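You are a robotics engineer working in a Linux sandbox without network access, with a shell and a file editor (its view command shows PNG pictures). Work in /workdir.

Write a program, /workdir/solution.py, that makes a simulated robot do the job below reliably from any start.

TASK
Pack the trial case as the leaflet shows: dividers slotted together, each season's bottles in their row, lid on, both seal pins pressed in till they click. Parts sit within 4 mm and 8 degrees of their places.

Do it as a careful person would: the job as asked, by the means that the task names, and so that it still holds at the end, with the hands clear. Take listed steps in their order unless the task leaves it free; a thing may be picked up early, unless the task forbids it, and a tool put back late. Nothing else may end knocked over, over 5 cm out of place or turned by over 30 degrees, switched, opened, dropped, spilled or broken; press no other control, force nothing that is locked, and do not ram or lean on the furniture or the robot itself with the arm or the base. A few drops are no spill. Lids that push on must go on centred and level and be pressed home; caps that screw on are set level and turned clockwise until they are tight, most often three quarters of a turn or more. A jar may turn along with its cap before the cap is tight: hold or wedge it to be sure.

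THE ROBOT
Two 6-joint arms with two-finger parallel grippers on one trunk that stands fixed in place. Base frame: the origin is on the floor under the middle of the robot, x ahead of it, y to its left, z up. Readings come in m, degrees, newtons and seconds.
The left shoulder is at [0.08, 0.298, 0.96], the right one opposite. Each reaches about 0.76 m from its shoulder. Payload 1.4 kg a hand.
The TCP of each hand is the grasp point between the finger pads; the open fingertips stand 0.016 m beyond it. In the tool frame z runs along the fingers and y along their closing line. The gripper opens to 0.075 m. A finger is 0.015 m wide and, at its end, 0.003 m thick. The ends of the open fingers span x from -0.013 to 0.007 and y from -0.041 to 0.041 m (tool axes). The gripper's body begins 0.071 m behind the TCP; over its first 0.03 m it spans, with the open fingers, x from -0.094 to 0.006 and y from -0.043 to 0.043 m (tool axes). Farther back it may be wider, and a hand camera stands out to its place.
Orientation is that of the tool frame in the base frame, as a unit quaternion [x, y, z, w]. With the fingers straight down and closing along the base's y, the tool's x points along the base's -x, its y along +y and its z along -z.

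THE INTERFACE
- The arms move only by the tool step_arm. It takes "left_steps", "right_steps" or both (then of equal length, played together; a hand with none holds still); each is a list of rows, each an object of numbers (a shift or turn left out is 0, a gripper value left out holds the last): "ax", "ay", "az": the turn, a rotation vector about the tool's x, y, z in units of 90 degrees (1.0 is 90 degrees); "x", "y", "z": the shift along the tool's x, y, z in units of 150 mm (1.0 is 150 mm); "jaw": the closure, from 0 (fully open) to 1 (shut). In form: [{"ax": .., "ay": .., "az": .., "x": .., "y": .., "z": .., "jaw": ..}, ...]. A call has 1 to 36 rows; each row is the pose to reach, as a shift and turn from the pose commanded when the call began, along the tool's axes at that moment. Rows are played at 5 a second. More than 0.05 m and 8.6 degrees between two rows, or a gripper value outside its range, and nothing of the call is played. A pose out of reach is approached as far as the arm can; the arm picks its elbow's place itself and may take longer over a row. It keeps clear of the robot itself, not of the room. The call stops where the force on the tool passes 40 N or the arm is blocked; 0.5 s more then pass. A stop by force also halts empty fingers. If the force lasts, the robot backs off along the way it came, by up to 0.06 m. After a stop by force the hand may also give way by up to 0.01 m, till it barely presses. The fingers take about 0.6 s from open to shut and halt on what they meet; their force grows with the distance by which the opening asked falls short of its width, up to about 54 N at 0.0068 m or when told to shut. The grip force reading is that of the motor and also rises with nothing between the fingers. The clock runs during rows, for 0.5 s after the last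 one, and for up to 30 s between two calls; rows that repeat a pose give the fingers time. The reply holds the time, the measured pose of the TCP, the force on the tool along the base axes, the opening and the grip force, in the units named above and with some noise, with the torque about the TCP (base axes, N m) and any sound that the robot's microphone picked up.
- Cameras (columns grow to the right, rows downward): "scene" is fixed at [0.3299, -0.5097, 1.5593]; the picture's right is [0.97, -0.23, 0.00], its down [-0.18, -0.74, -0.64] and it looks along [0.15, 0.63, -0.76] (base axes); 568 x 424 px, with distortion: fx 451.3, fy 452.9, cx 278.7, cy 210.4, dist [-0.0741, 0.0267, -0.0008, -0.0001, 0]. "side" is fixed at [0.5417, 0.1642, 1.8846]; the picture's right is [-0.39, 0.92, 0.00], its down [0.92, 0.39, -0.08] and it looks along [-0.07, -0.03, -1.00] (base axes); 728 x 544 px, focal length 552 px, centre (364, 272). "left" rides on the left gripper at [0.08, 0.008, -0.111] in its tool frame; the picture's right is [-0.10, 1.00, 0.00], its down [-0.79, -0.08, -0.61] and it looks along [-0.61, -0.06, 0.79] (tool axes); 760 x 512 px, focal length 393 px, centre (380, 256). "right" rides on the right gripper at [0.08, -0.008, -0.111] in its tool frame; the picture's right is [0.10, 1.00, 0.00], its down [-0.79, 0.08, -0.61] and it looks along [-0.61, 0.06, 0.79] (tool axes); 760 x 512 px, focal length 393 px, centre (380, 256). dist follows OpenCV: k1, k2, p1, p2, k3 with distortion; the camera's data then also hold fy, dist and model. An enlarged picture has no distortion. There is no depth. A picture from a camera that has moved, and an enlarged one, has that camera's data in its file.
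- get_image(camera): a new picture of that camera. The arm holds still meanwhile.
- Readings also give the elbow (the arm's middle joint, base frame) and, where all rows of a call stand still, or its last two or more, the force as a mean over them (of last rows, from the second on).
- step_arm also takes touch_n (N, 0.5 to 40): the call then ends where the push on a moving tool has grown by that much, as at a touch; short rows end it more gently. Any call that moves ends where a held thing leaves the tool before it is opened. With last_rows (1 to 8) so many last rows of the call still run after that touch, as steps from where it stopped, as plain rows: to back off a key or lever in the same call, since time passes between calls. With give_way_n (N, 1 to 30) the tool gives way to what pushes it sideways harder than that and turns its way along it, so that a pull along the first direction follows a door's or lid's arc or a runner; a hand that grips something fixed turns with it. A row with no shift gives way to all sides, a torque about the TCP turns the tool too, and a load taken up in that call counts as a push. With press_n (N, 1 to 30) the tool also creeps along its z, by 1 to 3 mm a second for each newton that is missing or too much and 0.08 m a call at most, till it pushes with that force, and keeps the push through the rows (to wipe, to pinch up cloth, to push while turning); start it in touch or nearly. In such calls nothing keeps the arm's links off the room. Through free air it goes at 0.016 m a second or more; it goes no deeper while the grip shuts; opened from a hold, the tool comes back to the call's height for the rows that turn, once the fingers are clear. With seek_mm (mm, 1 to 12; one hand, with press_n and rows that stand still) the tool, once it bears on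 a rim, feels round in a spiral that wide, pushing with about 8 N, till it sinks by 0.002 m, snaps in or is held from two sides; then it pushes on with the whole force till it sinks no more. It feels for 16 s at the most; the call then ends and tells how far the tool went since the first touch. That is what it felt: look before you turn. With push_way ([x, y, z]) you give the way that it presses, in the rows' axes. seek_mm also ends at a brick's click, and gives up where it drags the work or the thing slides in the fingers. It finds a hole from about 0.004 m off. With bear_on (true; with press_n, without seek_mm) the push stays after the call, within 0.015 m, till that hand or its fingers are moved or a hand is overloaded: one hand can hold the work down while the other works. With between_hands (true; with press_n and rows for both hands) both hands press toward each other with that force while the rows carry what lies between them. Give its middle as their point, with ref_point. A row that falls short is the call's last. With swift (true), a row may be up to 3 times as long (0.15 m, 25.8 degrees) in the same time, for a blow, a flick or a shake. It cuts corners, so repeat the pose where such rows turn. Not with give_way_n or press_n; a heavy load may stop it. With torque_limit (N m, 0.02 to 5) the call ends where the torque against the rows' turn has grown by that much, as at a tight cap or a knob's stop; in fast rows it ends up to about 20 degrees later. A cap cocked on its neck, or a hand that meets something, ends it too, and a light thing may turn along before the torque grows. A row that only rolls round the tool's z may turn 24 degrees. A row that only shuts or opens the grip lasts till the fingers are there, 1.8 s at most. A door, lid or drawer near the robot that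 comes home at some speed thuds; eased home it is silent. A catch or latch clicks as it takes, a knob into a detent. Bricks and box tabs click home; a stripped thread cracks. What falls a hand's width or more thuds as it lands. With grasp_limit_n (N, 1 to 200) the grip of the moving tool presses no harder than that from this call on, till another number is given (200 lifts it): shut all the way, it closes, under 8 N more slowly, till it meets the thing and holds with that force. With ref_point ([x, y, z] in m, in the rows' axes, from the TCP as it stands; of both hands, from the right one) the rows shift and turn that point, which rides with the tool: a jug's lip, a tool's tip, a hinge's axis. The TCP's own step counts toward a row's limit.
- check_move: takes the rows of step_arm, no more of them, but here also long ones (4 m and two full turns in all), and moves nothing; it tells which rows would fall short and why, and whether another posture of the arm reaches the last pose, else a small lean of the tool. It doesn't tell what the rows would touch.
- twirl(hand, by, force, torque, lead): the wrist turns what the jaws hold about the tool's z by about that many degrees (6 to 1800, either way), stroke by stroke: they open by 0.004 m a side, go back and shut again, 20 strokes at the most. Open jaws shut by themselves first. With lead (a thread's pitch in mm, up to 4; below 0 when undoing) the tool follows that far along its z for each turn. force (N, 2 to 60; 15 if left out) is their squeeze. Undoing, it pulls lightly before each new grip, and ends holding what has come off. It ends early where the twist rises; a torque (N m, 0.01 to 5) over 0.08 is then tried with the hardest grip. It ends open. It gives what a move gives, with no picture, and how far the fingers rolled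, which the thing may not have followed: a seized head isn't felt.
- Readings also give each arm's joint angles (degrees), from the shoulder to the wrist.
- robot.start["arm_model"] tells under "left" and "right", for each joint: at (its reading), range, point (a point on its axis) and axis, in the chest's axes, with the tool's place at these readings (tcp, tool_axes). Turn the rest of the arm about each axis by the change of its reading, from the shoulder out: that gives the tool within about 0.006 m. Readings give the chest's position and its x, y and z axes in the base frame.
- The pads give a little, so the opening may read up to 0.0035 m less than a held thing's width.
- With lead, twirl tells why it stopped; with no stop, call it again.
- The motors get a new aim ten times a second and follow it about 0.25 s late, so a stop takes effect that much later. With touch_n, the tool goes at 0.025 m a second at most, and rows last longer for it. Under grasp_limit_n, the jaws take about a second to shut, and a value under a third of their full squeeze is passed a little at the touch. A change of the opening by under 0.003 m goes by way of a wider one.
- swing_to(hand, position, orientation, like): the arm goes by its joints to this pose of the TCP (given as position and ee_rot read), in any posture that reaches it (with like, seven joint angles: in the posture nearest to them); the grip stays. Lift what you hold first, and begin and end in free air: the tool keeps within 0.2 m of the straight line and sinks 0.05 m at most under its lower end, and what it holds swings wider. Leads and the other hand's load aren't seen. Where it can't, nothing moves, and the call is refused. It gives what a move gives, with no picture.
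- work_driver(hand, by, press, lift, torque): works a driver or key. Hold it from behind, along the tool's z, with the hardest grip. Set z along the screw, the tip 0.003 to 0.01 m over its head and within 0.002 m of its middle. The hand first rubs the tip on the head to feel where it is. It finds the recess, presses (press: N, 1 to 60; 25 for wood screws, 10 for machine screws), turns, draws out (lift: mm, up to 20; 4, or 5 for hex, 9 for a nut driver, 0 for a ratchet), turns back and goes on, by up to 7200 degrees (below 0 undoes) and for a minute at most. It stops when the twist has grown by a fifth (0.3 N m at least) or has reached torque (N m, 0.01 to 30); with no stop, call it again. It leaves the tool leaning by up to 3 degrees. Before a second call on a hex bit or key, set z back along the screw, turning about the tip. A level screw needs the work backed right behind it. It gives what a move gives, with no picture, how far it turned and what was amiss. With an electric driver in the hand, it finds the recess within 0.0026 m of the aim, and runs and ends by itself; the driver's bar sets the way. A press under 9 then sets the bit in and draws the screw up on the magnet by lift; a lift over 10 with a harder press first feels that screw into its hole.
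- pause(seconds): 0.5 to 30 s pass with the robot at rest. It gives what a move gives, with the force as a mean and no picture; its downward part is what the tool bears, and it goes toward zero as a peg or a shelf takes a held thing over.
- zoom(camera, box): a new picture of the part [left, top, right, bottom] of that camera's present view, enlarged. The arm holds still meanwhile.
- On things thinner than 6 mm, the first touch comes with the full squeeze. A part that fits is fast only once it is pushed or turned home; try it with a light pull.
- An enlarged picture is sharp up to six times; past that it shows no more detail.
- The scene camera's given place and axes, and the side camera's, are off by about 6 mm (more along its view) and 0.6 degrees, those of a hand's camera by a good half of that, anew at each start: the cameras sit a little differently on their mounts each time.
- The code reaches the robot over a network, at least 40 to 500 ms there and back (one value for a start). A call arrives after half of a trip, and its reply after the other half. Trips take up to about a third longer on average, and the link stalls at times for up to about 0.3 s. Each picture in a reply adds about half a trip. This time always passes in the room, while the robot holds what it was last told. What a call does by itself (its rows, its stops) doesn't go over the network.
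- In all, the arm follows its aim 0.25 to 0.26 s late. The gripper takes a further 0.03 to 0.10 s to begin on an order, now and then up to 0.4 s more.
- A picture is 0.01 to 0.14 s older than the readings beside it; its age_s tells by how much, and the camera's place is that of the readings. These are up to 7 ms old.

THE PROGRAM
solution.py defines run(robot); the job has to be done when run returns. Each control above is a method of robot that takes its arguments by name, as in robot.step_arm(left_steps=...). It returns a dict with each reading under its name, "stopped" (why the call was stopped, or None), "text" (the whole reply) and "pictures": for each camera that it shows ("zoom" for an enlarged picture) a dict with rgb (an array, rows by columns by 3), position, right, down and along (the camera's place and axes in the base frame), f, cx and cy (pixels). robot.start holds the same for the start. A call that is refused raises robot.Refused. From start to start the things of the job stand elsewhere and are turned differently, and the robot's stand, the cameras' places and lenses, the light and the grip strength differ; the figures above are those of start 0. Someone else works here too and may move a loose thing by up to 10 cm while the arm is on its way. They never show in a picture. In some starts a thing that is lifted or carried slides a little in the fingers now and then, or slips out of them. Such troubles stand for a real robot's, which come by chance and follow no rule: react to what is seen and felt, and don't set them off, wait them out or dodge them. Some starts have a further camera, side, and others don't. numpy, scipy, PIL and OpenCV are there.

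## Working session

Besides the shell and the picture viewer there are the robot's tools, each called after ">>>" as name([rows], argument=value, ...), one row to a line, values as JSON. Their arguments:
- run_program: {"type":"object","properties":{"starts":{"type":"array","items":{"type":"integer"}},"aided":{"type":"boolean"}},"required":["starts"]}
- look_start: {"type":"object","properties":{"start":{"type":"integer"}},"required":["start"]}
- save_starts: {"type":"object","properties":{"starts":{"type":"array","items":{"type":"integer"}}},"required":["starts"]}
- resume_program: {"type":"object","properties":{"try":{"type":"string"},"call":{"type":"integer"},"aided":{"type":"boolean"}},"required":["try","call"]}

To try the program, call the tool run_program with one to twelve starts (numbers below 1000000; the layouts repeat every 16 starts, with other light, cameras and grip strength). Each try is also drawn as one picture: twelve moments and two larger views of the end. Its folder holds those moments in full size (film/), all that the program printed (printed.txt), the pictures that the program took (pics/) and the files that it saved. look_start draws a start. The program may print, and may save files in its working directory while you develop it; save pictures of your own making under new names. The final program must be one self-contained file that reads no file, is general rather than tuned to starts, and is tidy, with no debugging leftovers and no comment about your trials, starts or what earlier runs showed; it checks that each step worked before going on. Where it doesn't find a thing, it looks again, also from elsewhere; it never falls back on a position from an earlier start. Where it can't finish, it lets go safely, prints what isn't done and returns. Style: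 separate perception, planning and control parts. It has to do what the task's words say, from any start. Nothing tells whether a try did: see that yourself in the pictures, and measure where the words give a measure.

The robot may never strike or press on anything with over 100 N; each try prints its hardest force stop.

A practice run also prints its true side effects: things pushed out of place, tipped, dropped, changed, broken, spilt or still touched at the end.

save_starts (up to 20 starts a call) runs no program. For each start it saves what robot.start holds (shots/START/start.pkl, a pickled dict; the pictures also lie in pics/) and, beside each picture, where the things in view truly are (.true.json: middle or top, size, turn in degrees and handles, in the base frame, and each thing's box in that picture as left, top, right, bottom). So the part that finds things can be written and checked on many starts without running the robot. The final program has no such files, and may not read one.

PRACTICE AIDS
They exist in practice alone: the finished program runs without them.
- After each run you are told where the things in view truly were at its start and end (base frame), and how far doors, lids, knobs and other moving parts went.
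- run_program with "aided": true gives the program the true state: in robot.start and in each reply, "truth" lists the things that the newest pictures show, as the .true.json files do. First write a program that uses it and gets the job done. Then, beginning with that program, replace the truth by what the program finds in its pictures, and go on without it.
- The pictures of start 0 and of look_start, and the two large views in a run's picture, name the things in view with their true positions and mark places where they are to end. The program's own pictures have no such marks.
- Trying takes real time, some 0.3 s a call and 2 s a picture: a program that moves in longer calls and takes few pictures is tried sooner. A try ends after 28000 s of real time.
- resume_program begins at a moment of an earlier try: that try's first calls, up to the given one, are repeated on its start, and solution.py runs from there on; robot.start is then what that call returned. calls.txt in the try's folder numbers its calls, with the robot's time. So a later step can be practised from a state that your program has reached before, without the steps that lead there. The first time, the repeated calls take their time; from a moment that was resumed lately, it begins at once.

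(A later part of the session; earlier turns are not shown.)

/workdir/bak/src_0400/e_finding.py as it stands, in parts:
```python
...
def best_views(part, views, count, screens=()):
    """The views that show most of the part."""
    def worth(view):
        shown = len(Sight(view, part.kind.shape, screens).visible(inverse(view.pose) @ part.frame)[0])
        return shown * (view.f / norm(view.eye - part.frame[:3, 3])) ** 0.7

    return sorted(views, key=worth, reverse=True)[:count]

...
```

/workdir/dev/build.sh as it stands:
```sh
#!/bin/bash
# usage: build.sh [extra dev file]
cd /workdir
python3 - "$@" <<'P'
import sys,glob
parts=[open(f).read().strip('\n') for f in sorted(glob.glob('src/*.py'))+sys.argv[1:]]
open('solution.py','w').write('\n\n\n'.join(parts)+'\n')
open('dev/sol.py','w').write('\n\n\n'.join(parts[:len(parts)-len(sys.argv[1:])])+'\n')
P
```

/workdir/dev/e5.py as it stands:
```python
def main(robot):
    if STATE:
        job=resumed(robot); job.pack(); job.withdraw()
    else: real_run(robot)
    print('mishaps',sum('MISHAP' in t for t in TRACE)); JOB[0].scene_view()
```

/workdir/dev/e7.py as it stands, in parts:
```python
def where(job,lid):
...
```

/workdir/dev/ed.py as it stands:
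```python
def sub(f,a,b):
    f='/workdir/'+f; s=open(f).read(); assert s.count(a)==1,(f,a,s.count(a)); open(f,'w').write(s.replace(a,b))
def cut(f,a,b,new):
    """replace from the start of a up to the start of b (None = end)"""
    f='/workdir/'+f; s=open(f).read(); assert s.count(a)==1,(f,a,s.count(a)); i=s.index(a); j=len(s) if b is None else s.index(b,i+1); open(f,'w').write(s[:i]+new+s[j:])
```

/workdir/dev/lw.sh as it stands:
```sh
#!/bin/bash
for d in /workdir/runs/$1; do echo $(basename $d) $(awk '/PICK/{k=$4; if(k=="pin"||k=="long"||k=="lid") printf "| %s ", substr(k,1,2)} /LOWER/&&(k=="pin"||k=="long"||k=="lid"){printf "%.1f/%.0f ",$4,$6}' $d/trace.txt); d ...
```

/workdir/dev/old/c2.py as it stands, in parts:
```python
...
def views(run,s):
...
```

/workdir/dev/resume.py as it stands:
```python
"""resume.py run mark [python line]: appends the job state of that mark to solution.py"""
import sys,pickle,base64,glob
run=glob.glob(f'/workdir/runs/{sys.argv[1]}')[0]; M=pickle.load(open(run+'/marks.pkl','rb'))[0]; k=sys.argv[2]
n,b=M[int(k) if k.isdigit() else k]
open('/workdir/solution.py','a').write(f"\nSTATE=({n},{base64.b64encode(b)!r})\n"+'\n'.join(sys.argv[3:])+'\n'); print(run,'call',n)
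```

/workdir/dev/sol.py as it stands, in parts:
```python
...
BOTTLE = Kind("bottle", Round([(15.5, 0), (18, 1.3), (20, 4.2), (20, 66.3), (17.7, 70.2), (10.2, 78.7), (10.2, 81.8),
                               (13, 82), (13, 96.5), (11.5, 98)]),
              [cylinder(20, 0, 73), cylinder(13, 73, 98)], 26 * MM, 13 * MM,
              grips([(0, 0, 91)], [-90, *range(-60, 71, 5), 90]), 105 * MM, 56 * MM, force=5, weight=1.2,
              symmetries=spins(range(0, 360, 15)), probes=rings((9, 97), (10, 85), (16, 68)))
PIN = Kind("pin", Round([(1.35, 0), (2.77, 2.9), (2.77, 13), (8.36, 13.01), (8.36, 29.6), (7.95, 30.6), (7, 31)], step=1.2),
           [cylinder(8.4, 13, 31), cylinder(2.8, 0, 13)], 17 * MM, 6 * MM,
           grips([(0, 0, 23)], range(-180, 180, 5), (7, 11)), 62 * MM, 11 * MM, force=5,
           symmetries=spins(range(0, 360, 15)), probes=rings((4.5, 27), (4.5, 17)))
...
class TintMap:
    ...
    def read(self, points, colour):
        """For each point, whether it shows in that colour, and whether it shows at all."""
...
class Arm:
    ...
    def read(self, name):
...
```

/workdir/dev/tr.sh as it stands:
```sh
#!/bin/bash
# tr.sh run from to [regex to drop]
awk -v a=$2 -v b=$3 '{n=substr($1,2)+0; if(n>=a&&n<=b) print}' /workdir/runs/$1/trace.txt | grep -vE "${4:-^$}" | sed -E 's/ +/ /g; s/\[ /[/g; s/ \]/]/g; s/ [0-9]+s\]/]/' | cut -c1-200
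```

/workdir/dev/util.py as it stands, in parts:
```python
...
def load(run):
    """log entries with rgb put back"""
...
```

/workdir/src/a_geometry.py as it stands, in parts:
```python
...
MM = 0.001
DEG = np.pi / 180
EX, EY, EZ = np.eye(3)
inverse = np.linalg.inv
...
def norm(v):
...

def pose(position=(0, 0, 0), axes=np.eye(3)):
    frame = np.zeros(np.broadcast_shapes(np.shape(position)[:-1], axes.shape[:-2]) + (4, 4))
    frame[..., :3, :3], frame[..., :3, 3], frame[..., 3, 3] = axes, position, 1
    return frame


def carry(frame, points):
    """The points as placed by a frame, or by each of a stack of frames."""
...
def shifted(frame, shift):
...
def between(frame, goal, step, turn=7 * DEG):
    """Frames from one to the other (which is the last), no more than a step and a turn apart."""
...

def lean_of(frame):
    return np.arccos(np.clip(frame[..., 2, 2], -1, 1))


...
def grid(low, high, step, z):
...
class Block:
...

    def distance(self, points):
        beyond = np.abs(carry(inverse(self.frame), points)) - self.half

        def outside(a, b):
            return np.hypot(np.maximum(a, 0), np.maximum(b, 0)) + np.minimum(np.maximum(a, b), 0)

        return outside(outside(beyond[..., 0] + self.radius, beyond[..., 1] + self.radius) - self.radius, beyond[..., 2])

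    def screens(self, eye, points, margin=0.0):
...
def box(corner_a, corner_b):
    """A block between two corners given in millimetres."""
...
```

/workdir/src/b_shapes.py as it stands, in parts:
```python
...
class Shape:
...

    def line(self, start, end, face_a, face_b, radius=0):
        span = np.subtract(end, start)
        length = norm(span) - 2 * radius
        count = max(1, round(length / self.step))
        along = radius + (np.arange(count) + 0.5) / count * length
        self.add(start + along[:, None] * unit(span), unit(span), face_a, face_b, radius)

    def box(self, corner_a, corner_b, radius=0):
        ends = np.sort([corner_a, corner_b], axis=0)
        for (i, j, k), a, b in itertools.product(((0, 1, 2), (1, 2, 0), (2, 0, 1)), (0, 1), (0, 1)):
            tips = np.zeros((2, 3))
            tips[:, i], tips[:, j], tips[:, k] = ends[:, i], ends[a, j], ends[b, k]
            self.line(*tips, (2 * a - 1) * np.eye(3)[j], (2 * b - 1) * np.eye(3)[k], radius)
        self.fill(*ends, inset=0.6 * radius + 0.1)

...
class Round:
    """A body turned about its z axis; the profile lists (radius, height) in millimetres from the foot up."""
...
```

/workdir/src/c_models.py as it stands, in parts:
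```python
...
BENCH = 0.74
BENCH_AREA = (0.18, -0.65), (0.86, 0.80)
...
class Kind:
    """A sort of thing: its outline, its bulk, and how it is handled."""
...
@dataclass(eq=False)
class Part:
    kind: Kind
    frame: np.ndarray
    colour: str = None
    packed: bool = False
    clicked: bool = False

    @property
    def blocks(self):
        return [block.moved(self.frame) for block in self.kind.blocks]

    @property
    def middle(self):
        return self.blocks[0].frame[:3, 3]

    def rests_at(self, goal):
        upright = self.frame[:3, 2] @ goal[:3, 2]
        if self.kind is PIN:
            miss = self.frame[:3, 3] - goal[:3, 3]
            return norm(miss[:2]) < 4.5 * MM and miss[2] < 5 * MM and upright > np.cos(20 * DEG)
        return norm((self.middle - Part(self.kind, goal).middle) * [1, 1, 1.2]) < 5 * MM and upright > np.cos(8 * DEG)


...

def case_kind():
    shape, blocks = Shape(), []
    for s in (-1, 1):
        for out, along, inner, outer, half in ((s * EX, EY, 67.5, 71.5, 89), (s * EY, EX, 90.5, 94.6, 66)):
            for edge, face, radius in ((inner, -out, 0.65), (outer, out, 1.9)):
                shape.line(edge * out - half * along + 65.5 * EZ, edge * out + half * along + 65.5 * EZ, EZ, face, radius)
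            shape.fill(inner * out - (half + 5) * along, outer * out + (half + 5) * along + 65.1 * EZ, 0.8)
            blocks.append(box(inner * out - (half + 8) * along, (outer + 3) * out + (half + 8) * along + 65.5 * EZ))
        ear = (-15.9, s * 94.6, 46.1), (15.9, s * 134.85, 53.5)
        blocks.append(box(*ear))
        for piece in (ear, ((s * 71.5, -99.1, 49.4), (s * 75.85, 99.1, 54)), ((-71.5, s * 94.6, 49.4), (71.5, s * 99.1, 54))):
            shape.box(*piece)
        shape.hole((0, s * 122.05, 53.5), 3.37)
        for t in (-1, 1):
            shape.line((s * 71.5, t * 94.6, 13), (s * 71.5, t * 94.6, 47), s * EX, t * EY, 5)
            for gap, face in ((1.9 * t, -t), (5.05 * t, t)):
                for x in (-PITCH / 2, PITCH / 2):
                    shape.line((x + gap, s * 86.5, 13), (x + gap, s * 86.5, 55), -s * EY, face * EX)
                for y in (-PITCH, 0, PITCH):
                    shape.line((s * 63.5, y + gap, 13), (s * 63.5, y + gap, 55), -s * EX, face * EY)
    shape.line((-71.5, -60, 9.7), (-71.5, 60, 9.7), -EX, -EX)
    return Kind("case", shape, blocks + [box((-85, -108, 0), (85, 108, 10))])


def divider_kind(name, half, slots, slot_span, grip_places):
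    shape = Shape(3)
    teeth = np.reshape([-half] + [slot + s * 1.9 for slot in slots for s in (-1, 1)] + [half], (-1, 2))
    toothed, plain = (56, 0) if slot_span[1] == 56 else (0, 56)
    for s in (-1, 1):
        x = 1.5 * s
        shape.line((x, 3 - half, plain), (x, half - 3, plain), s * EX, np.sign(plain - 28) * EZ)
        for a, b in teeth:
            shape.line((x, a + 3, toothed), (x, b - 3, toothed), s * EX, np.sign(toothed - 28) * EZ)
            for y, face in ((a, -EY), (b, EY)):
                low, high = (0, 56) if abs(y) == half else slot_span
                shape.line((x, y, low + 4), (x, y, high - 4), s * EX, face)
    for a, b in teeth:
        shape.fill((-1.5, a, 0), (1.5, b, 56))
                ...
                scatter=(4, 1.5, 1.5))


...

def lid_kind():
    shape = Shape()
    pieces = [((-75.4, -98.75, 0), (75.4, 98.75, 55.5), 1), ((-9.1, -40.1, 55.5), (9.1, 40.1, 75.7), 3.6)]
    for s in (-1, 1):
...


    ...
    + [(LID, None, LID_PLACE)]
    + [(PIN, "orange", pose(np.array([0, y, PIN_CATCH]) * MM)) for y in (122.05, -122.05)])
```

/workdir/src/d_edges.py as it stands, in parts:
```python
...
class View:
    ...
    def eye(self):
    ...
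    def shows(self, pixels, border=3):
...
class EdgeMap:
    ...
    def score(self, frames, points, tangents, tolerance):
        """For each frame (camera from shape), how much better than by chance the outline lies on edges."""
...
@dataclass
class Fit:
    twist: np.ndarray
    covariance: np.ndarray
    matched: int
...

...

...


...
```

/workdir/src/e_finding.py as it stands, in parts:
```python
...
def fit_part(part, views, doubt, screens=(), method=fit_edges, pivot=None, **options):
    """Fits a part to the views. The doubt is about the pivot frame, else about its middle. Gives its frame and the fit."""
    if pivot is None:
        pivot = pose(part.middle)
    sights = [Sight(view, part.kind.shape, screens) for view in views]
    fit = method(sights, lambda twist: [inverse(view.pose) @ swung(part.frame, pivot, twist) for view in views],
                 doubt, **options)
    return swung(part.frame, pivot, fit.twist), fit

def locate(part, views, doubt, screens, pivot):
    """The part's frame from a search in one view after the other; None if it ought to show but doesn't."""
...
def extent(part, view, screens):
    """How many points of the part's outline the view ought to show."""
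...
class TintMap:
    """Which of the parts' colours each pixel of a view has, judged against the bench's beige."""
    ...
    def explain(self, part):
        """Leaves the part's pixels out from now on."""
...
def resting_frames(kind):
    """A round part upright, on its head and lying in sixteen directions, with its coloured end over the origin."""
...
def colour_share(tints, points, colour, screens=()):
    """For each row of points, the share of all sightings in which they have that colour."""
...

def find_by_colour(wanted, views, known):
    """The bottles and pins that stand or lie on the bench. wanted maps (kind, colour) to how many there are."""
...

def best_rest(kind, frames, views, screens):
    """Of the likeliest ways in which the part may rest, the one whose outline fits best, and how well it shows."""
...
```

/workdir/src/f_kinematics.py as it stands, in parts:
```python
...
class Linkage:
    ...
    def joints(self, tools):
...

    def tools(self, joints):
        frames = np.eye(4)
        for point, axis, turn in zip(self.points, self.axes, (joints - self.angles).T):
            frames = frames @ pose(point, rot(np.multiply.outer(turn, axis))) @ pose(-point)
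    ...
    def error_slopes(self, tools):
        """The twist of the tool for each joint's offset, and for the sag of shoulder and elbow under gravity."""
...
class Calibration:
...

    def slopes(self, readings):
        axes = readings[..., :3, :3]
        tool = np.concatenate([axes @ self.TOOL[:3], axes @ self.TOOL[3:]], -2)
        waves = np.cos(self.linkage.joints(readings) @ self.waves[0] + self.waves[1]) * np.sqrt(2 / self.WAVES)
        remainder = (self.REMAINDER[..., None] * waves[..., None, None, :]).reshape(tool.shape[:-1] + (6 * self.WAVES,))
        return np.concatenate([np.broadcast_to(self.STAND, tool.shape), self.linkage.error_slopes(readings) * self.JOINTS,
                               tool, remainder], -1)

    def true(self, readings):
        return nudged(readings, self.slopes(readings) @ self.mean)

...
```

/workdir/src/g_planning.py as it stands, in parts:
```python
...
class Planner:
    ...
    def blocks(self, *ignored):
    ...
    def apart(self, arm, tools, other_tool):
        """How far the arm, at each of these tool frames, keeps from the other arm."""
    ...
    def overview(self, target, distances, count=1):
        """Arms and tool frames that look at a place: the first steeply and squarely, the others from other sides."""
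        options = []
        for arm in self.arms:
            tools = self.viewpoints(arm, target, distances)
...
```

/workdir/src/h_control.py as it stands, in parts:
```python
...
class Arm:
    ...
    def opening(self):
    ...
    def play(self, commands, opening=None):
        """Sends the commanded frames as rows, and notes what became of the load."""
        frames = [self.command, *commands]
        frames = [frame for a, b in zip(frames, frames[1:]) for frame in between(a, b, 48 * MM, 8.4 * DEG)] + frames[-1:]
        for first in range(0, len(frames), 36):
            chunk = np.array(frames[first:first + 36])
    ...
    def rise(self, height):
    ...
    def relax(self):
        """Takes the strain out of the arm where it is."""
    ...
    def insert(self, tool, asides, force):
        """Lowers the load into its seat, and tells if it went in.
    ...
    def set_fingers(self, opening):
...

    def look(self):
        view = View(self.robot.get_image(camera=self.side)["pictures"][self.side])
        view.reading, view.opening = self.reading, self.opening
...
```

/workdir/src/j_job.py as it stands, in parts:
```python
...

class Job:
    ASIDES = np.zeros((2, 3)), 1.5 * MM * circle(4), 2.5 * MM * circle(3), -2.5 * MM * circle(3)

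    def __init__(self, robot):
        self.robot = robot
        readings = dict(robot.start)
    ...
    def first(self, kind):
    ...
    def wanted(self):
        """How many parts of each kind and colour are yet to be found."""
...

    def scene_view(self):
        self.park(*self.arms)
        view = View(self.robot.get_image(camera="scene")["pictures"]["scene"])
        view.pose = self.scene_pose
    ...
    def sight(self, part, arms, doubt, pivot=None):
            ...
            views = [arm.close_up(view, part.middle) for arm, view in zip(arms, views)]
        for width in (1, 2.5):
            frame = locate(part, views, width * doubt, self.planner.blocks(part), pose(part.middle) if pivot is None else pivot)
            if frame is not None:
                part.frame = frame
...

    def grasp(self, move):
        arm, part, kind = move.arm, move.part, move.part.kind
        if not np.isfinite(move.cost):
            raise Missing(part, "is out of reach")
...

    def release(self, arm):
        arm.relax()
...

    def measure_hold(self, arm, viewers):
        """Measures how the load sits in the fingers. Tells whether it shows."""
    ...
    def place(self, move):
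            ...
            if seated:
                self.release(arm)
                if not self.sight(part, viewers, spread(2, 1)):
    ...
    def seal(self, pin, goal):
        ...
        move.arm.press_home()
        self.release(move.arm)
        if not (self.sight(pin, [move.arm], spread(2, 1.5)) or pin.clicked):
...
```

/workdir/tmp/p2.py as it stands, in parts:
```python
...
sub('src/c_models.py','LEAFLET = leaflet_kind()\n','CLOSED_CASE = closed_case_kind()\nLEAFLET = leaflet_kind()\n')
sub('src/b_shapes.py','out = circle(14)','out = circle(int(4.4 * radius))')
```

```bash
cd /workdir && grep -E "LOWER|SIGHT|fit |cam |fingers" runs/027_start48/trace.txt | awk -F'[][ ]' '$2>=566 && $2<=657' | sed -E 's/ +/ /g; s/ [0-9]+s\]/]/' | cut -c1-130
```

```text
[566] fit 5 locate pin [-0.3 0.2 0.5 0.1 -0. -0. ] sup 0.94 n 72 at [-161.1 176.7 0.5 0.1 -0. 0.1]
[566] SIGHT grasp pin [-161.1 176.7 0.5 0.1 -0. 0.1]
[569] fingers 0.0 15.6 54.0
[573] cam left [ 0.3 1.7 0.2 0. -0.1 0.1] sup 0.89 n 104
[574] cam right [ 0.2 0.2 0.5 0.1 -0.2 0. ] sup 0.87 n 113
[576] fit 6 locate pin [-2.2 -1. -0.4 0.1 0.6 0. ] sup 0.85 n 36 at [ -2.9 124.7 109.5 -0.6 1. 14.9]
[576] fit 7 locate pin [ 0.2 0.1 -0.7 -0.1 -0.1 -0. ] sup 0.85 n 49 at [ -3.2 124.4 110.2 -0.5 1.1 14.9]
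[576] SIGHT measure_hold pin [ -3.1 124.4 110. -0.5 1.1 14.9]
[585] LOWER 5.36 push 5.8
[589] LOWER 4.98 push 6.8
[592] LOWER 5.07 push 6.0
[602] LOWER 5.24 push 5.2
[605] LOWER 5.34 push 6.2
[610] LOWER 4.77 push 7.6
[614] cam left [ 0.4 0.9 0.3 -0. -0.1 -0. ] sup 0.91 n 116
[615] cam right [ 0.1 0.3 0.4 0.1 -0.1 0.1] sup 0.88 n 113
[617] fit 8 locate pin [-0.5 -0.6 0.3 0.1 0.2 0. ] sup 0.88 n 36 at [ -2.8 121.3 108.6 -0.3 1.5 15.1]
[617] fit 9 locate pin [ 0.3 0. -0.9 -0.1 -0.2 0. ] sup 0.86 n 46 at [ -2.9 121. 109.5 -0.2 1.6 15.1]
[617] SIGHT measure_hold pin [ -2.9 121. 109.2 -0.2 1.6 15.1]
[627] LOWER 5.01 push 7.8
[631] LOWER 5.12 push 6.3
[635] LOWER 5.05 push 6.1
[644] LOWER 1.93 push 5.2
[646] cam left [-0.3 -1. 0.4 0. 0. 0. ] sup 0.78 n 36
[647] cam right [-0.2 0.4 0.2 0.1 -0. 0.1] sup 0.81 n 105
[649] SIGHT measure_hold pin [ 1.1 124.6 49.7 -0. -0.7 15. ]
[651] fingers 23.0 23.6 0.0
[653] cam left [-0.4 -0.4 -0.2 0. 0.1 -0. ] sup 0.91 n 64
[654] cam right [-0.2 0.4 0.2 0.1 -0. 0.1] sup 0.79 n 111
[656] fit 10 locate pin [-1.2 -3.1 3.1 0.5 -2. -0. ] sup 0.89 n 57 at [ 0.7 121.7 52.9 0.3 -2.8 15. ]
[656] SIGHT place pin [ 0.7 121.9 52.6 0.2 -2.5 15. ]
```

```bash
cd /workdir && dev/lw.sh '02[24]_*' | sed -E 's/\| lo [^|]*//g; s/\| pi \|/|/g; s/\| pi$//' ; dev/tr.sh 027_start48 577 612 'rock' | cut -c1-120;  dev/tr.sh 027_start48 636 652 'rock|cam' | cut -c1-120
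```

```text
022_start11 | li 9.0/5 0.8/4 | pi 2.6/4 | pi 3.5/5 3.5/5 6.8/5 1.4/4 
022_start37 | li -0.8/3 | pi 2.6/5 | pi 7.4/4 3.7/4 
022_start44 | li -0.1/3 | pi 5.6/3 5.7/4 5.2/5 4.2/4 | pi 8.3/4 3.2/4 
022_start45 | li -1.4/2 | pi 2.8/4 | pi 3.6/4 
022_start47 | li -1.0/5 | pi 6.6/4 4.2/4 | pi 5.6/4 5.5/3 4.8/4 4.0/4 
022_start7 | li | li 0.1/4 | pi 3.8/4 6.2/4 2.9/5 10.4/6 3.4/5 2.5/6 -0.2/6 | pi 6.1/3 6.8/3 3.7/4 | pi 5.7/3 5.9/4 2.5/5 
024_start48 | li | li | li | li 9.8/4 -0.3/2 | pi 1.5/5 | pi 2.7/6 
024_start49 | li -1.4/2 | pi 6.0/5 3.1/5 | pi 1.2/5 
024_start52 | li -0.3/3 | pi 2.3/6 | pi 2.4/4 
024_start54 | pi -1.6/4 | li -0.4/3 | pi 1.8/4 | pi 2.3/4 
024_start57 | li -0.3/2 | pi 1.7/5 | pi 0.5/3 | pi 3.4/5 
024_start62 | li -1.1/1 | pi 5.3/6 5.1/7 5.2/6 2.7/5 | pi 2.9/5 
[577] go hover left miss [-0.5 0.3 -2.3 -0.3 0.5 0.1] lag [-2.9 1. -6.5] F [2.6 1.4 -0.3] 
[577] go hovered left miss [-0.5 0.3 -2.3 -0.3 0.5 0.1] F [2.6 1.4 -0.3]
[578] go hover left miss [0.9 -1.1 5.7 0.1 -0.5 -0.] lag [-1.9 -0.1 -0.8] F [-1.8 0.1 -0.2] 
[580] go hovered left miss [0.1 -1. -0.8 -0.2 0.1 0.2] F [-1.4 -0.1 0.]
[581] go lower left miss [0.5 -0.4 1.8 0.1 -0.2 -0.] lag [-2.7 -1.4 -2.3] F [0.3 0. 0.2] 
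[582] go lower left miss [-1.2 -0. -0.8 -0. 0.2 -0.] lag [-3.9 -1.4 -3.] F [0.8 -0.3 -0.1] 
[583] go lower left miss [0.3 -0.2 2.8 0.1 -0.2 0.] lag [-3.5 -1.6 -0.1] F [-3.4 0.1 0.6] 
[584] go lower left miss [0.5 -0. 4.1 -0.2 -0.1 -0.1] lag [-2.9 -1.6 4.1] F [2.9 -0.2 3.5] 
[585] go lower left miss [0.8 -0.3 4.2 -0. -0.3 -0.1] lag [-2.1 -1.9 8.4] F [1.4 0.5 5.8] 
[585] LOWER 5.36 push 5.8
[587] go lower left miss [0.2 0.2 3.8 0. -0.2 -0.1] lag [-0.4 -0.5 4.6] F [3.1 0.4 3.4] 
[588] go lower left miss [0.3 0.2 4.2 -0. -0.3 0.1] lag [-0.1 -0.3 8.9] F [1.8 1. 4.7] 
[589] go lower left miss [0.6 0.1 4.1 -0. 0. -0.] lag [0.5 -0.1 13.1] F [2. 1.3 6.8] 
[589] LOWER 4.98 push 6.8
[591] go lower left miss [0.2 0. 4.1 -0.1 -0.1 -0.] lag [-0.9 -0.9 5.1] F [-1. 0.4 2.3] 
[592] go lower left miss [0.6 0.2 3.9 -0.1 -0.1 -0.] lag [-0.3 -0.7 9.1] F [0.4 0.4 6.] 
[592] LOWER 5.07 push 6.0
[595] go hover left miss [-2. -0.7 -0.9 -0.2 0.4 0.1] lag [-5.1 -1. -6.1] F [-0.1 0.2 0.1] 
[597] go hovered left miss [-0.4 -0.4 -1. -0.1 0.2 0.1] F [-0.9 0. 0.4]
[598] go lower left miss [1. -0. 3. 0.1 -0.3 -0.1] lag [-2.6 -0.7 -1.5] F [-0.8 0.2 0.5] 
[599] go lower left miss [-1.4 -0.2 -0.9 -0. 0.2 0.1] lag [-4. -0.9 -2.3] F [0.4 -0.5 0.9] 
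[600] go lower left miss [-0.2 0.1 1.7 0. -0.2 -0.] lag [-4.1 -0.8 -0.5] F [0.9 0.4 1.3] 
[601] go lower left miss [0.1 -0.2 4.2 -0. -0. 0.] lag [-3.9 -1. 3.8] F [-0.2 0.4 2.9] 
[602] go lower left miss [0.5 0.1 4.2 -0.1 -0.2 -0.] lag [-3.4 -0.9 8.1] F [2.8 0.2 5.2] 
[602] LOWER 5.24 push 5.2
[604] go lower left miss [0.1 0.5 3.9 0. 0. -0.] lag [-1.6 -0.5 4.6] F [3.1 1.1 4.] 
[605] go lower left miss [0.3 0. 4.4 -0.2 -0.3 -0.] lag [-1.3 -0.5 9.1] F [4. 0.2 6.2] 
[605] LOWER 5.34 push 6.2
[607] go lower left miss [0.2 -0. 4.1 -0. 0. -0.] lag [0.3 0.1 4.8] F [1.8 -0.3 3.] 
[608] go lower left miss [-0.1 0. 3.9 -0. -0.3 -0.1] lag [0.2 0.1 8.8] F [2.2 -0.1 4.8] 
[609] go lower left miss [0.3 -0.3 4.2 -0. -0. 0.] lag [0.6 -0.1 13.1] F [0.3 0.5 5.] 
[610] go lower left miss [0.6 0. 4.2 -0.1 -0.2 -0.] lag [1.2 -0.1 17.4] F [2.2 1.1 7.6] 
[610] LOWER 4.77 push 7.6
[638] go hover left miss [0.1 0. 1.6 -0. -0.1 0.1] lag [-3.4 -0.2 -2.4] F [6.9 -0.1 -0.1] 
[638] go hovered left miss [0.1 0. 1.6 -0. -0.1 0.1] F [6.9 -0.1 -0.1]
[639] go lower left miss [0.4 -0.7 1.9 0.1 -0.1 -0.1] lag [-2.9 -0.8 -0.4] F [-0.6 -0.7 0.3] 
[640] go lower left miss [-0.7 -0.7 -0.6 -0.1 0.1 -0.1] lag [-3.5 -1.5 -0.9] F [-0.3 0.8 0.5] 
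[641] go lower left miss [0.3 -0.2 0.3 0.1 -0.1 -0.] lag [-3.1 -1.6 -0.6] F [-0.5 -0.2 1.3] 
[642] go lower left miss [1.1 0.8 2.3 0.2 -0.3 0.1] lag [-2. -0.8 1.8] F [-0.2 -0.6 2.1] 
[643] go lower left miss [1.2 -0.6 3.9 -0.1 -0.2 -0.3] lag [-0.7 -1.4 5.9] F [4.8 0.8 2.6] 
[644] go lower left miss [0.9 1. 2.9 0. -0.2 0.3] lag [0.3 -0.4 8.9] F [3.1 0.2 5.2] 
[644] LOWER 1.93 push 5.2
[649] SIGHT measure_hold pin [1.1 124.6 49.7 -0. -0.7 15.]
[651] fingers 23.0 23.6 0.0
```

```bash
cd /workdir && cat > dev/pinb.py <<'E'
import glob,re,sys,numpy as np
np.set_printoptions(precision=1,suppress=True,linewidth=200)
def nums(s): return np.array(re.findall(r'-?\d+\.\d*',s),float)
for run in sorted(glob.glob('runs/'+sys.argv[1])):
    T=open(run+'/trace.txt').read().split('PICK ')
    for seg in T:
        L=seg.split('\n')
        if not L[0].startswith('pin') or 'ASIDE' in L[0] or 'LOWER' not in seg: continue
        side=L[0].split()[2]; h=re.findall(r'h(-?\d+) t(-?\d+)',L[0])[-1]
        i0=next(i for i,l in enumerate(L) if 'fingers' in l)
        cams=[l for l in L[i0:] if 'cam '+side in l]
        holds=[nums(l.split('pin')[-1])[:3] for l in L if 'SIGHT measure_hold' in l and 'NO' not in l]
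        nl=sum('LOWER' in l for l in L)
        print(run[5:],side[0],h,'cam',nums(cams[0].split(side)[1])[:3],cams[0].split()[-1],'end',holds[-1]-[0,np.sign(holds[-1][1])*122.05,0],'+' if holds[-1][1]>0 else '-',nl)
E
python3 dev/pinb.py '02[247]_*'
```

```text
022_start11 l ('90', '5') cam [0.6 1.9 0.6] 95 end [ 0.7 -0.5 50.4] + 1
022_start11 l ('30', '45') cam [1.1 1.5 0.9] 148 end [-2.8 -1.5 51.6] - 4
022_start37 l ('105', '0') cam [1.1 0.9 0.8] 106 end [ 0.8 -0.8 50. ] + 1
022_start37 r ('60', '40') cam [ 1.5 -0.6  0.8] 291 end [-0.3 -0.2 51.3] - 2
022_start44 l ('-30', '50') cam [0.7 0.4 1.5] 168 end [ 0.3  0.5 51.7] + 4
022_start44 r ('30', '50') cam [-0.4  0.6  0.7] 209 end [-1.5 -1.  51.4] - 2
022_start45 l ('-74', '30') cam [0.6 1.4 0.3] 273 end [ 0.4  0.8 51.1] + 1
022_start45 r ('76', '35') cam [ 0.5 -0.9  0.4] 282 end [ 0.1 -1.5 51.4] - 1
022_start47 l ('-74', '30') cam [ 1.6  1.  -0.3] 274 end [-1.2  2.  51.6] + 2
022_start47 r ('61', '40') cam [ 1.2 -0.4  0.2] 300 end [-0.7  0.  52.2] - 4
022_start7 l ('90', '5') cam [0.7 0.6 0. ] 86 end [-150.7   95.2    5.8] - 7
022_start7 l ('90', '0') cam [ 0.7 -0.2 -0.3] 99 end [ 0.8  0.  51.7] + 3
022_start7 l ('75', '30') cam [1.7 0.2 0.7] 293 end [ 1.7  0.6 49.2] - 3
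024_start48 l ('90', '10') cam [-0.1  2.1  0.5] 70 end [ 1.1  1.  49.5] + 1
024_start48 l ('30', '50') cam [0.3 1.  0.6] 183 end [-1.5 -0.8 50.7] - 1
024_start49 l ('74', '0') cam [-1.   1.2  0.3] 126 end [ 0.3  1.  51.3] + 2
024_start49 l ('-91', '0') cam [0.3 0.7 0. ] 102 end [-0.1 -0.5 50. ] - 1
024_start52 l ('90', '10') cam [0.2 0.9 0.8] 73 end [ 1.1  0.8 49.9] + 1
024_start52 r ('75', '35') cam [ 1.  -0.3  1. ] 283 end [ 0.5  0.5 50.4] - 1
024_start54 l ('90', '5') cam [-0.2 -1.9  0.1] 88 end [ 0.8 -1.  50. ] + 1
024_start54 r ('75', '30') cam [ 0.1 -0.3 -0. ] 276 end [-0.3 -0.7 51.1] - 1
024_start57 l ('90', '5') cam [0.6 1.6 0.8] 92 end [ 1.5  0.4 49.8] + 1
024_start57 r ('30', '50') cam [-0.3  0.8  1.1] 181 end [-1.7 -1.  50.9] - 1
024_start62 l ('-60', '35') cam [0.7 1.9 0.3] 281 end [-0.7  1.7 51. ] + 4
024_start62 r ('60', '40') cam [-0.   0.   0.8] 256 end [-1.1 -1.2 51.3] - 1
027_start48 l ('105', '0') cam [0.3 1.7 0.2] 104 end [ 1.1  2.5 49.7] + 10
027_start48 l ('30', '50') cam [0.1 1.1 0.8] 189 end [ 0.3  0.1 49.8] - 1
```

```bash
cd /workdir && sed -i 's/for y in (122.05, -122.05)\])/for y in (122.5, -122.5)])/' src/c_models.py && grep -n "122.5" src/c_models.py && dev/build.sh dev/rec.py dev/e9.py && python3 dev/resume.py 024_start48 6 "MODE='giveup'"
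```

```text
267:    + [(PIN, "orange", pose(np.array([0, y, PIN_CATCH]) * MM)) for y in (122.5, -122.5)])
/workdir/runs/024_start48 call 191
```

>>> resume_program(try="024_start48", call=191)

```text
start 48: the program ran to its end; ended at 942 s after 300 calls; force stops 0; side effects: none; picture: runs/028_start48/film.png
truly, at the start (base frame, m): long divider middle [0.493, 0.49, 0.774], turned -90.0 degrees; long divider middle [0.529, 0.49, 0.774], turned -90.0 degrees; short divider middle [0.385, 0.49, 0.774], turned -90.0 degrees; short divider middle [0.421, 0.49, 0.774], turned -90.0 degrees; short divider middle [0.457, 0.49, 0.774], turned -90.0 degrees; spring feed bottle middle [0.698, 0.147, 0.789], turned 110.0 degrees; spring feed bottle middle [0.347, -0.034, 0.789], turned 94.0 degrees; spring feed bottle middle [0.413, 0.107, 0.789], turned -147.0 degrees; summer feed bottle middle [0.6, -0.257, 0.789], turned 162.0 degrees; summer feed bottle middle [0.51, -0.019, 0.789], turned -108.0 degrees; summer feed bottle middle [0.333, -0.167, 0.789], turned -94.0 degrees; autumn feed bottle middle [0.464, -0.163, 0.789], turned -9.0 degrees; autumn feed bottle middle [0.409, 0.002, 0.789], turned 98.0 degrees; autumn feed bottle middle [0.628, 0.011, 0.789], turned -15.0 degrees; winter feed bottle middle [0.576, -0.141, 0.789], turned -46.0 degrees; winter feed bottle middle [0.337, 0.099, 0.789], turned -119.0 degrees
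truly, at the end (base frame, m): long divider middle [0.554, 0.2, 0.772], turned 90.0 degrees; long divider middle [0.508, 0.2, 0.772], turned 90.0 degrees; short divider middle [0.531, 0.154, 0.772], turned 180.0 degrees; short divider middle [0.531, 0.2, 0.772], turned 180.0 degrees; short divider middle [0.531, 0.246, 0.772], turned 180.0 degrees; spring feed bottle middle [0.435, 0.37, 0.789], turned 141.0 degrees; spring feed bottle middle [0.347, -0.034, 0.789], turned 94.0 degrees; spring feed bottle middle [0.413, 0.107, 0.789], turned -147.0 degrees; summer feed bottle middle [0.6, -0.257, 0.789], turned 162.0 degrees; summer feed bottle middle [0.51, -0.019, 0.789], turned -108.0 degrees; summer feed bottle middle [0.333, -0.167, 0.789], turned -94.0 degrees; autumn feed bottle middle [0.464, -0.163, 0.789], turned -9.0 degrees; autumn feed bottle middle [0.409, 0.002, 0.789], turned 98.0 degrees; autumn feed bottle middle [0.628, 0.011, 0.789], turned -15.0 degrees; winter feed bottle middle [0.576, -0.141, 0.789], turned -46.0 degrees; winter feed bottle middle [0.337, 0.099, 0.789], turned -119.0 degrees
stopped the bottle doesn't go in
mishaps 10 15
```

```bash
cd /workdir && grep -E "PICK|MISHAP|colour|SOUND|Error|LOWER" runs/028_start48/trace.txt | sed -E 's/ +/ /g' | cut -c1-100 | tail -12
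```

```text
[369 724s] PICK bottle green left 0.47 [-93.7 169.8 0.1] h15 t30 -> [46. 69. 4.2] h0 t30 
[382 754s] MISHAP the bottle doesn't go in
[393 770s] LOWER -0.68 push 2.6
[398 775s] PICK bottle green left 0.47 [-94.1 170.2 0. ] h15 t30 -> [46. 69. 4.2] h0 t30 
[415 809s] MISHAP the bottle doesn't go in
[427 829s] LOWER -0.58 push 2.7
[432 834s] PICK bottle green left 0.47 [-94.1 170. -0.3] h15 t30 -> [46. 69. 4.2] h0 t30 
[444 855s] MISHAP the bottle doesn't go in
[455 872s] LOWER -0.36 push 3.2
[460 877s] PICK bottle green left 0.47 [-94.3 169.2 -0. ] h15 t30 -> [46. 69. 4.2] h0 t30 
[474 908s] MISHAP the bottle doesn't go in
[486 928s] LOWER -1.23 push 3.0
```

```bash
cd /workdir && awk 'length>120{print FILENAME":"FNR": "$0}' src/*.py; dev/build.sh; cat > dev/lint.py <<'E'
import ast,re,collections
src=open('/workdir/solution.py').read(); t=ast.parse(src)
words=collections.Counter(re.findall(r'[A-Za-z_]\w*',re.sub(r'""".*?"""|#.*?\n','',src,flags=re.S)))
print('once:',[n for n in {getattr(x,'name',None) or getattr(x,'id',None) or getattr(x,'attr',None) for x in ast.walk(t) if isinstance(x,(ast.FunctionDef,ast.ClassDef)) or isinstance(x,(ast.Name,ast.Attribute)) and isinstance(x.ctx,ast.Store)} if words[n]==1])
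for f in ast.walk(t):
    if isinstance(f,ast.FunctionDef):
        loads={x.id for x in ast.walk(f) if isinstance(x,ast.Name) and isinstance(x.ctx,ast.Load)}
        un={x.id for x in ast.walk(f) if isinstance(x,ast.Name) and isinstance(x.ctx,ast.Store)}|{a.arg for a in f.args.args}
        un-=loads|{'_'}
        if un: print(f.name,un)
print('no doc:',[f.name for f in ast.walk(t) if isinstance(f,(ast.FunctionDef,ast.ClassDef)) and not ast.get_docstring(f) and f.end_lineno-f.lineno>3])
E
python3 dev/lint.py
```

```text
src/a_geometry.py:136:         return outside(outside(beyond[..., 0] + self.radius, beyond[..., 1] + self.radius) - self.radius, beyond[..., 2])
src/c_models.py:144:                 shape.line(edge * out - half * along + 65.5 * EZ, edge * out + half * along + 65.5 * EZ, EZ, face, radius)
src/c_models.py:149:         for piece in (ear, ((s * 71.5, -99.1, 49.4), (s * 75.85, 99.1, 54)), ((-71.5, s * 94.6, 49.4), (71.5, s * 99.1, 54))):
src/c_models.py:251: PIN = Kind("pin", Round([(1.35, 0), (2.77, 2.9), (2.77, 13), (8.36, 13.01), (8.36, 29.6), (7.95, 30.6), (7, 31)], step=1.2),
src/d_edges.py:179:     for tolerance, scatter, count, keep in ((8, 1.1, 3000, 40), (5, 0.35, 1200, 20), (3, 0.15, 800, 10), (2, 0.06, 500, 4)):
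src/d_edges.py:180:         tries = np.vstack([best, best[random.integers(len(best), size=count)] + scatter * random.normal(size=(count, 6))])
src/e_finding.py:9:     """Fits a part to the views. The doubt is about the pivot frame, else about its middle. Gives its frame and the fit."""
src/e_finding.py:42:     return sorted(views, key=lambda view: -extent(part, view, screens) * (view.f / norm(view.eye - part.frame[:3, 3])) ** 0.7)[:count]
src/e_finding.py:73:         score[(norm(frames[:, :3, 3] - part.frame[:3, 3]) < 25 * MM) & (frames[:, :3, 0] @ part.frame[:3, 0] > 0.95)] = -np.inf
src/e_finding.py:178:                 part, support = best_rest(kind, frames[near], views, screens + [b for other in found for b in other.blocks])
src/f_kinematics.py:128:         return np.concatenate([np.broadcast_to(self.STAND, tool.shape), self.linkage.error_slopes(readings) * self.JOINTS,
src/g_planning.py:189:         costs[usable] = np.where(room > 2 * MM, posture + 3 * np.exp(-ease / 0.3) + 4 * np.exp(-room / (5 * MM)), np.inf)
src/g_planning.py:198:             costs = self.strain(arm, part, tools, steadiness) + np.repeat(np.abs(swivels) / 40, len(part.kind.symmetries))
src/g_planning.py:237:         frames = [other.frame @ pose(np.array(place) * MM) for other in self.parts if other.kind is stand for place in places]
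src/h_control.py:71:         frames = [frame for a, b in zip(frames, frames[1:]) for frame in between(a, b, 48 * MM, 8.4 * DEG)] + frames[-1:]
src/j_job.py:38:         if not other.load and self.planner.apart(arm, np.array(way + [shifted(goal, -0.08 * EZ)]), other.tool).min() < 0.05:
src/j_job.py:104:             frame = locate(part, views, width * doubt, self.planner.blocks(part), pose(part.middle) if pivot is None else pivot)
once: ['__lt__', 'run']
release {'self'}
no doc: ['Part', 'case_kind', 'divider_kind', 'lid_kind', 'Fit', 'Job', 'run', 'distance', 'line', 'box', 'rests_at', '__init__', '__init__', '__init__', '__init__', 'tools', '__init__', 'slopes', '__init__', '__init__', 'park', 'scene_view', 'grasp', 'release', 'room']
```

```bash
cd /workdir && cp -r src bak/src_028 && python3 - <<'E'
import sys; sys.path.insert(0,'dev')
from ed import *
sub('src/a_geometry.py','''    def distance(self, points):
        beyond = np.abs(carry(inverse(self.frame), points)) - self.half

        def outside(a, b):
            return np.hypot(np.maximum(a, 0), np.maximum(b, 0)) + np.minimum(np.maximum(a, b), 0)

        return outside(outside(beyond[..., 0] + self.radius, beyond[..., 1] + self.radius) - self.radius, beyond[..., 2])
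''','''    def distance(self, points):
        """How far the points lie outside it; negative inside."""
        def outside(a, b):
            return np.hypot(np.maximum(a, 0), np.maximum(b, 0)) + np.minimum(np.maximum(a, b), 0)

        x, y, z = np.moveaxis(np.abs(carry(inverse(self.frame), points)) - self.half, -1, 0)
        return outside(outside(x + self.radius, y + self.radius) - self.radius, z)
''')
sub('src/a_geometry.py','''def pose(position=(0, 0, 0), axes=np.eye(3)):
''','''def pose(position=(0, 0, 0), axes=np.eye(3)):
    """A frame as a 4 x 4 matrix, or a stack of them."""
''')
sub('src/a_geometry.py','''def lean_of(frame):
''','''def lean_of(frame):
    """The angle between the frame's z axis and the upright."""
''')
sub('src/b_shapes.py','''    def line(self, start, end, face_a, face_b, radius=0):
''','''    def line(self, start, end, face_a, face_b, radius=0):
        """Adds a straight edge between two faces, rounded by the radius."""
''')
sub('src/b_shapes.py','''    def box(self, corner_a, corner_b, radius=0):
''','''    def box(self, corner_a, corner_b, radius=0):
        """Adds a solid box with its twelve edges."""
''')
sub('src/c_models.py','''class Part:
''','''class Part:
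    """A thing on the bench, with the frame at which it was last seen or held."""
''')
sub('src/c_models.py','''    def rests_at(self, goal):
''','''    def rests_at(self, goal):
        """Whether it sits at the goal frame, as nearly as the cameras can tell."""
''')
sub('src/c_models.py','''def case_kind():
''','''def case_kind():
    """The open case: its walls, the ledge and ears that bear the lid, and the ribs that guide the dividers."""
''')
sub('src/c_models.py','''                shape.line(edge * out - half * along + 65.5 * EZ, edge * out + half * along + 65.5 * EZ, EZ, face, radius)
''','''                middle = edge * out + 65.5 * EZ
                shape.line(middle - half * along, middle + half * along, EZ, face, radius)
''')
sub('src/c_models.py','''        for piece in (ear, ((s * 71.5, -99.1, 49.4), (s * 75.85, 99.1, 54)), ((-71.5, s * 94.6, 49.4), (71.5, s * 99.1, 54))):
            shape.box(*piece)
''','''        shape.box(*ear)
        shape.box((s * 71.5, -99.1, 49.4), (s * 75.85, 99.1, 54))
        shape.box((-71.5, s * 94.6, 49.4), (71.5, s * 99.1, 54))
''')
sub('src/c_models.py','''def divider_kind(name, half, slots, slot_span, grip_places):
''','''def divider_kind(name, half, slots, slot_span, grip_places):
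    """A card that reaches from -half to half, with slots at these places and between these heights."""
''')
sub('src/c_models.py','''def lid_kind():
''','''def lid_kind():
    """The lid with its handle and its two pierced ears."""
''')
sub('src/c_models.py','''PIN = Kind("pin", Round([(1.35, 0), (2.77, 2.9), (2.77, 13), (8.36, 13.01), (8.36, 29.6), (7.95, 30.6), (7, 31)], step=1.2),
''','''PIN = Kind("pin", Round([(1.35, 0), (2.77, 2.9), (2.77, 13), (8.36, 13.01), (8.36, 29.6), (7.95, 30.6), (7, 31)], 1.2),
''')
sub('src/d_edges.py','''class Fit:
''','''class Fit:
    """The twist that was found, and how many of the outline's points that ought to show then lie on edges."""
''')
sub('src/d_edges.py','''    for tolerance, scatter, count, keep in ((8, 1.1, 3000, 40), (5, 0.35, 1200, 20), (3, 0.15, 800, 10), (2, 0.06, 500, 4)):
        tries = np.vstack([best, best[random.integers(len(best), size=count)] + scatter * random.normal(size=(count, 6))])
''','''    rounds = (8, 1.1, 3000, 40), (5, 0.35, 1200, 20), (3, 0.15, 800, 10), (2, 0.06, 500, 4)
    for tolerance, scatter, count, keep in rounds:
        parents = best[random.integers(len(best), size=count)]
        tries = np.vstack([best, parents + scatter * random.normal(size=(count, 6))])
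''')
sub('src/e_finding.py','"""Fits a part to the views. The doubt is about the pivot frame, else about its middle. Gives its frame and the fit."""',
 '"""The part\'s frame as the views show it, and the fit. The doubt is about the pivot, else about its middle."""')
sub('src/e_finding.py','''    return sorted(views, key=lambda view: -extent(part, view, screens) * (view.f / norm(view.eye - part.frame[:3, 3])) ** 0.7)[:count]
''','''    def worth(view):
        return extent(part, view, screens) * (view.f / norm(view.eye - part.frame[:3, 3])) ** 0.7

    return sorted(views, key=worth, reverse=True)[:count]
''')
sub('src/e_finding.py','''        score[(norm(frames[:, :3, 3] - part.frame[:3, 3]) < 25 * MM) & (frames[:, :3, 0] @ part.frame[:3, 0] > 0.95)] = -np.inf
''','''        alike = (norm(frames[:, :3, 3] - part.frame[:3, 3]) < 25 * MM) & (frames[:, :3, 0] @ part.frame[:3, 0] > 0.95)
        score[alike] = -np.inf
''')
cut('src/e_finding.py','def find_by_colour(','def best_rest(','''def colour_guesses(kind, colour, tints):
    """Frames in which such a part may rest on the bench, going by where its colour shows."""
    spots, frames = grid(*BENCH_AREA, 4 * MM, BENCH), []
    for rests in np.split(resting_frames(kind), [1]):
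        share = colour_share(tints, spots[:, None] + carry(rests[0], kind.probes.mean(0)), colour)
        likely = np.argsort(-share)[:min(np.sum(share > 0.15), 4000 // len(rests))]
        frames.append((pose(spots[likely])[:, None] @ rests).reshape(-1, 4, 4))
    return np.concatenate(frames)


def find_by_colour(wanted, views, known):
    """The bottles and pins on the bench, the plainest first. wanted maps (kind, colour) to how many there are."""
    tints = [TintMap(view) for view in views]
    screens = [block for part in known if not part.colour for block in part.blocks]
    for part, tint in itertools.product(known, tints):
        if part.colour:
            tint.explain(part)
    guesses = [(kind, colour, colour_guesses(kind, colour, tints)) for kind, colour in wanted if colour]
    found = []
    for least, (kind, colour, frames) in itertools.product((0.7, 0.45), guesses):
        for _ in range(6):
            share = colour_share(tints, carry(frames, kind.probes), colour, screens)
            if share.max(initial=0) < least or sum(part.colour == colour for part in found) >= wanted[kind, colour]:
                break
            frames = frames[np.argsort(-share)[:np.sum(share > 0.8 * least)]]
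            ends = carry(frames, kind.probes).mean(1)
            near = norm(ends - ends[0]) < 25 * MM
            others = [block for other in found for block in other.blocks]
            part, support = best_rest(kind, frames[near], views, screens + others)
            frames = frames[~near]
            room = min(block.distance(part.middle) for other in known + found for block in other.blocks)
            if support > 0.6 and room > 0.4 * kind.blocks[0].radius:
                found.append(Part(kind, part.frame, colour))
                for tint in tints:
                    tint.explain(part)
    return found


''')
sub('src/f_kinematics.py','''    def tools(self, joints):
''','''    def tools(self, joints):
        """The tool frames for these joint angles."""
''')
cut('src/f_kinematics.py','    def slopes(self, readings):','    def true(','''    def slopes(self, readings):
        """The twist of the tool for each of the unknowns."""
        axes = readings[..., :3, :3]
        tool = np.concatenate([axes @ self.TOOL[:3], axes @ self.TOOL[3:]], -2)
        stand = np.broadcast_to(self.STAND, tool.shape)
        waves = np.cos(self.linkage.joints(readings) @ self.waves[0] + self.waves[1]) * np.sqrt(2 / self.WAVES)
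        remainder = (self.REMAINDER[..., None] * waves[..., None, None, :]).reshape(tool.shape[:-1] + (6 * self.WAVES,))
        return np.concatenate([stand, self.linkage.error_slopes(readings) * self.JOINTS, tool, remainder], -1)

''')
sub('src/g_planning.py','''        costs[usable] = np.where(room > 2 * MM, posture + 3 * np.exp(-ease / 0.3) + 4 * np.exp(-room / (5 * MM)), np.inf)
''','''        cramp = 3 * np.exp(-ease / 0.3) + 4 * np.exp(-room / (5 * MM))
        costs[usable] = np.where(room > 2 * MM, posture + cramp, np.inf)
''')
sub('src/g_planning.py','''        options = []
        for frame, arm in itertools.product(frames, self.arms):''','''        options, swivel_costs = [], np.repeat(np.abs(swivels) / 40, len(part.kind.symmetries))
        for frame, arm in itertools.product(frames, self.arms):''')
sub('src/g_planning.py',' + np.repeat(np.abs(swivels) / 40, len(part.kind.symmetries))\n',' + swivel_costs\n')
sub('src/g_planning.py','''        frames = [other.frame @ pose(np.array(place) * MM) for other in self.parts if other.kind is stand for place in places]
''','''        frames = [other.frame @ pose(np.array(place) * MM)
                  for other in self.parts if other.kind is stand for place in places]
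''')
sub('src/h_control.py','''        frames = [self.command, *commands]
        frames = [frame for a, b in zip(frames, frames[1:]) for frame in between(a, b, 48 * MM, 8.4 * DEG)] + frames[-1:]
''','''        stops = [self.command, *commands]
        frames = [frame for a, b in zip(stops, stops[1:]) for frame in between(a, b, 48 * MM, 8.4 * DEG)] + stops[-1:]
''')
sub('src/j_job.py','''        if not other.load and self.planner.apart(arm, np.array(way + [shifted(goal, -0.08 * EZ)]), other.tool).min() < 0.05:
''','''        swept = np.array(way + [shifted(goal, -0.08 * EZ)])
        if not other.load and self.planner.apart(arm, swept, other.tool).min() < 0.05:
''')
sub('src/j_job.py','''        for width in (1, 2.5):
            frame = locate(part, views, width * doubt, self.planner.blocks(part), pose(part.middle) if pivot is None else pivot)
''','''        if pivot is None:
            pivot = pose(part.middle)
        for width in (1, 2.5):
            frame = locate(part, views, width * doubt, self.planner.blocks(part), pivot)
''')
sub('src/j_job.py','''class Job:
''','''class Job:
    """Keeps track of the parts, and packs them one by one in the leaflet's order."""

    # For each attempt at a seat, the sideways offsets that are tried.
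''')
sub('src/j_job.py','''    def grasp(self, move):
''','''    def grasp(self, move):
        """Looks at the part from close by, shuts the fingers on it and checks their opening."""
''')
sub('src/j_job.py','''    def scene_view(self):
''','''    def scene_view(self):
        """A picture from the scene camera, with the hands out of the way."""
''')
cut('src/j_job.py','    def release(self, arm):','    def measure_hold(','')
s=open('src/j_job.py').read().replace('self.release(arm)','arm.release()').replace('self.release(move.arm)','move.arm.release()'); open('src/j_job.py','w').write(s)
sub('src/h_control.py','''    def look(self):
''','''    def release(self):
        """Opens the fingers a little and lifts them off the load."""
        self.relax()
        kind, self.load = self.load.kind, None
        self.set_fingers(kind.width + min(kind.slack, 14 * MM))
        self.rise(40 * MM)

    def look(self):
''')
E
dev/build.sh; python3 dev/lint.py; awk 'length>120' solution.py | wc -l; grep -n "probes is" src/*.py
```

```text
once: ['__lt__', 'run']
no doc: ['run', '__init__', '__init__', '__init__', '__init__', '__init__', '__init__', '__init__', 'park', 'room']
0
src/g_planning.py:245:        if part.kind.probes is None:
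src/g_planning.py:255:        if move.cost > 9 and kind.probes is not None:
src/g_planning.py:294:        strains = {part: later.pick_strain(part) for part in self.parts if part.kind.probes is not None
```

```bash
cd /workdir && python3 - <<'E'
import sys; sys.path.insert(0,'dev')
from ed import *
sub('src/g_planning.py','''        if part.kind.probes is None:
''','''        if part.kind not in (BOTTLE, PIN):
''')
sub('src/g_planning.py','kind.probes is not None:\n            move','kind in (BOTTLE, PIN):\n            move')
sub('src/g_planning.py','part.kind.probes is not None','part.kind in (BOTTLE, PIN)')
E
dev/build.sh dev/rec.py dev/e5.py
```

```text
(no output)
```

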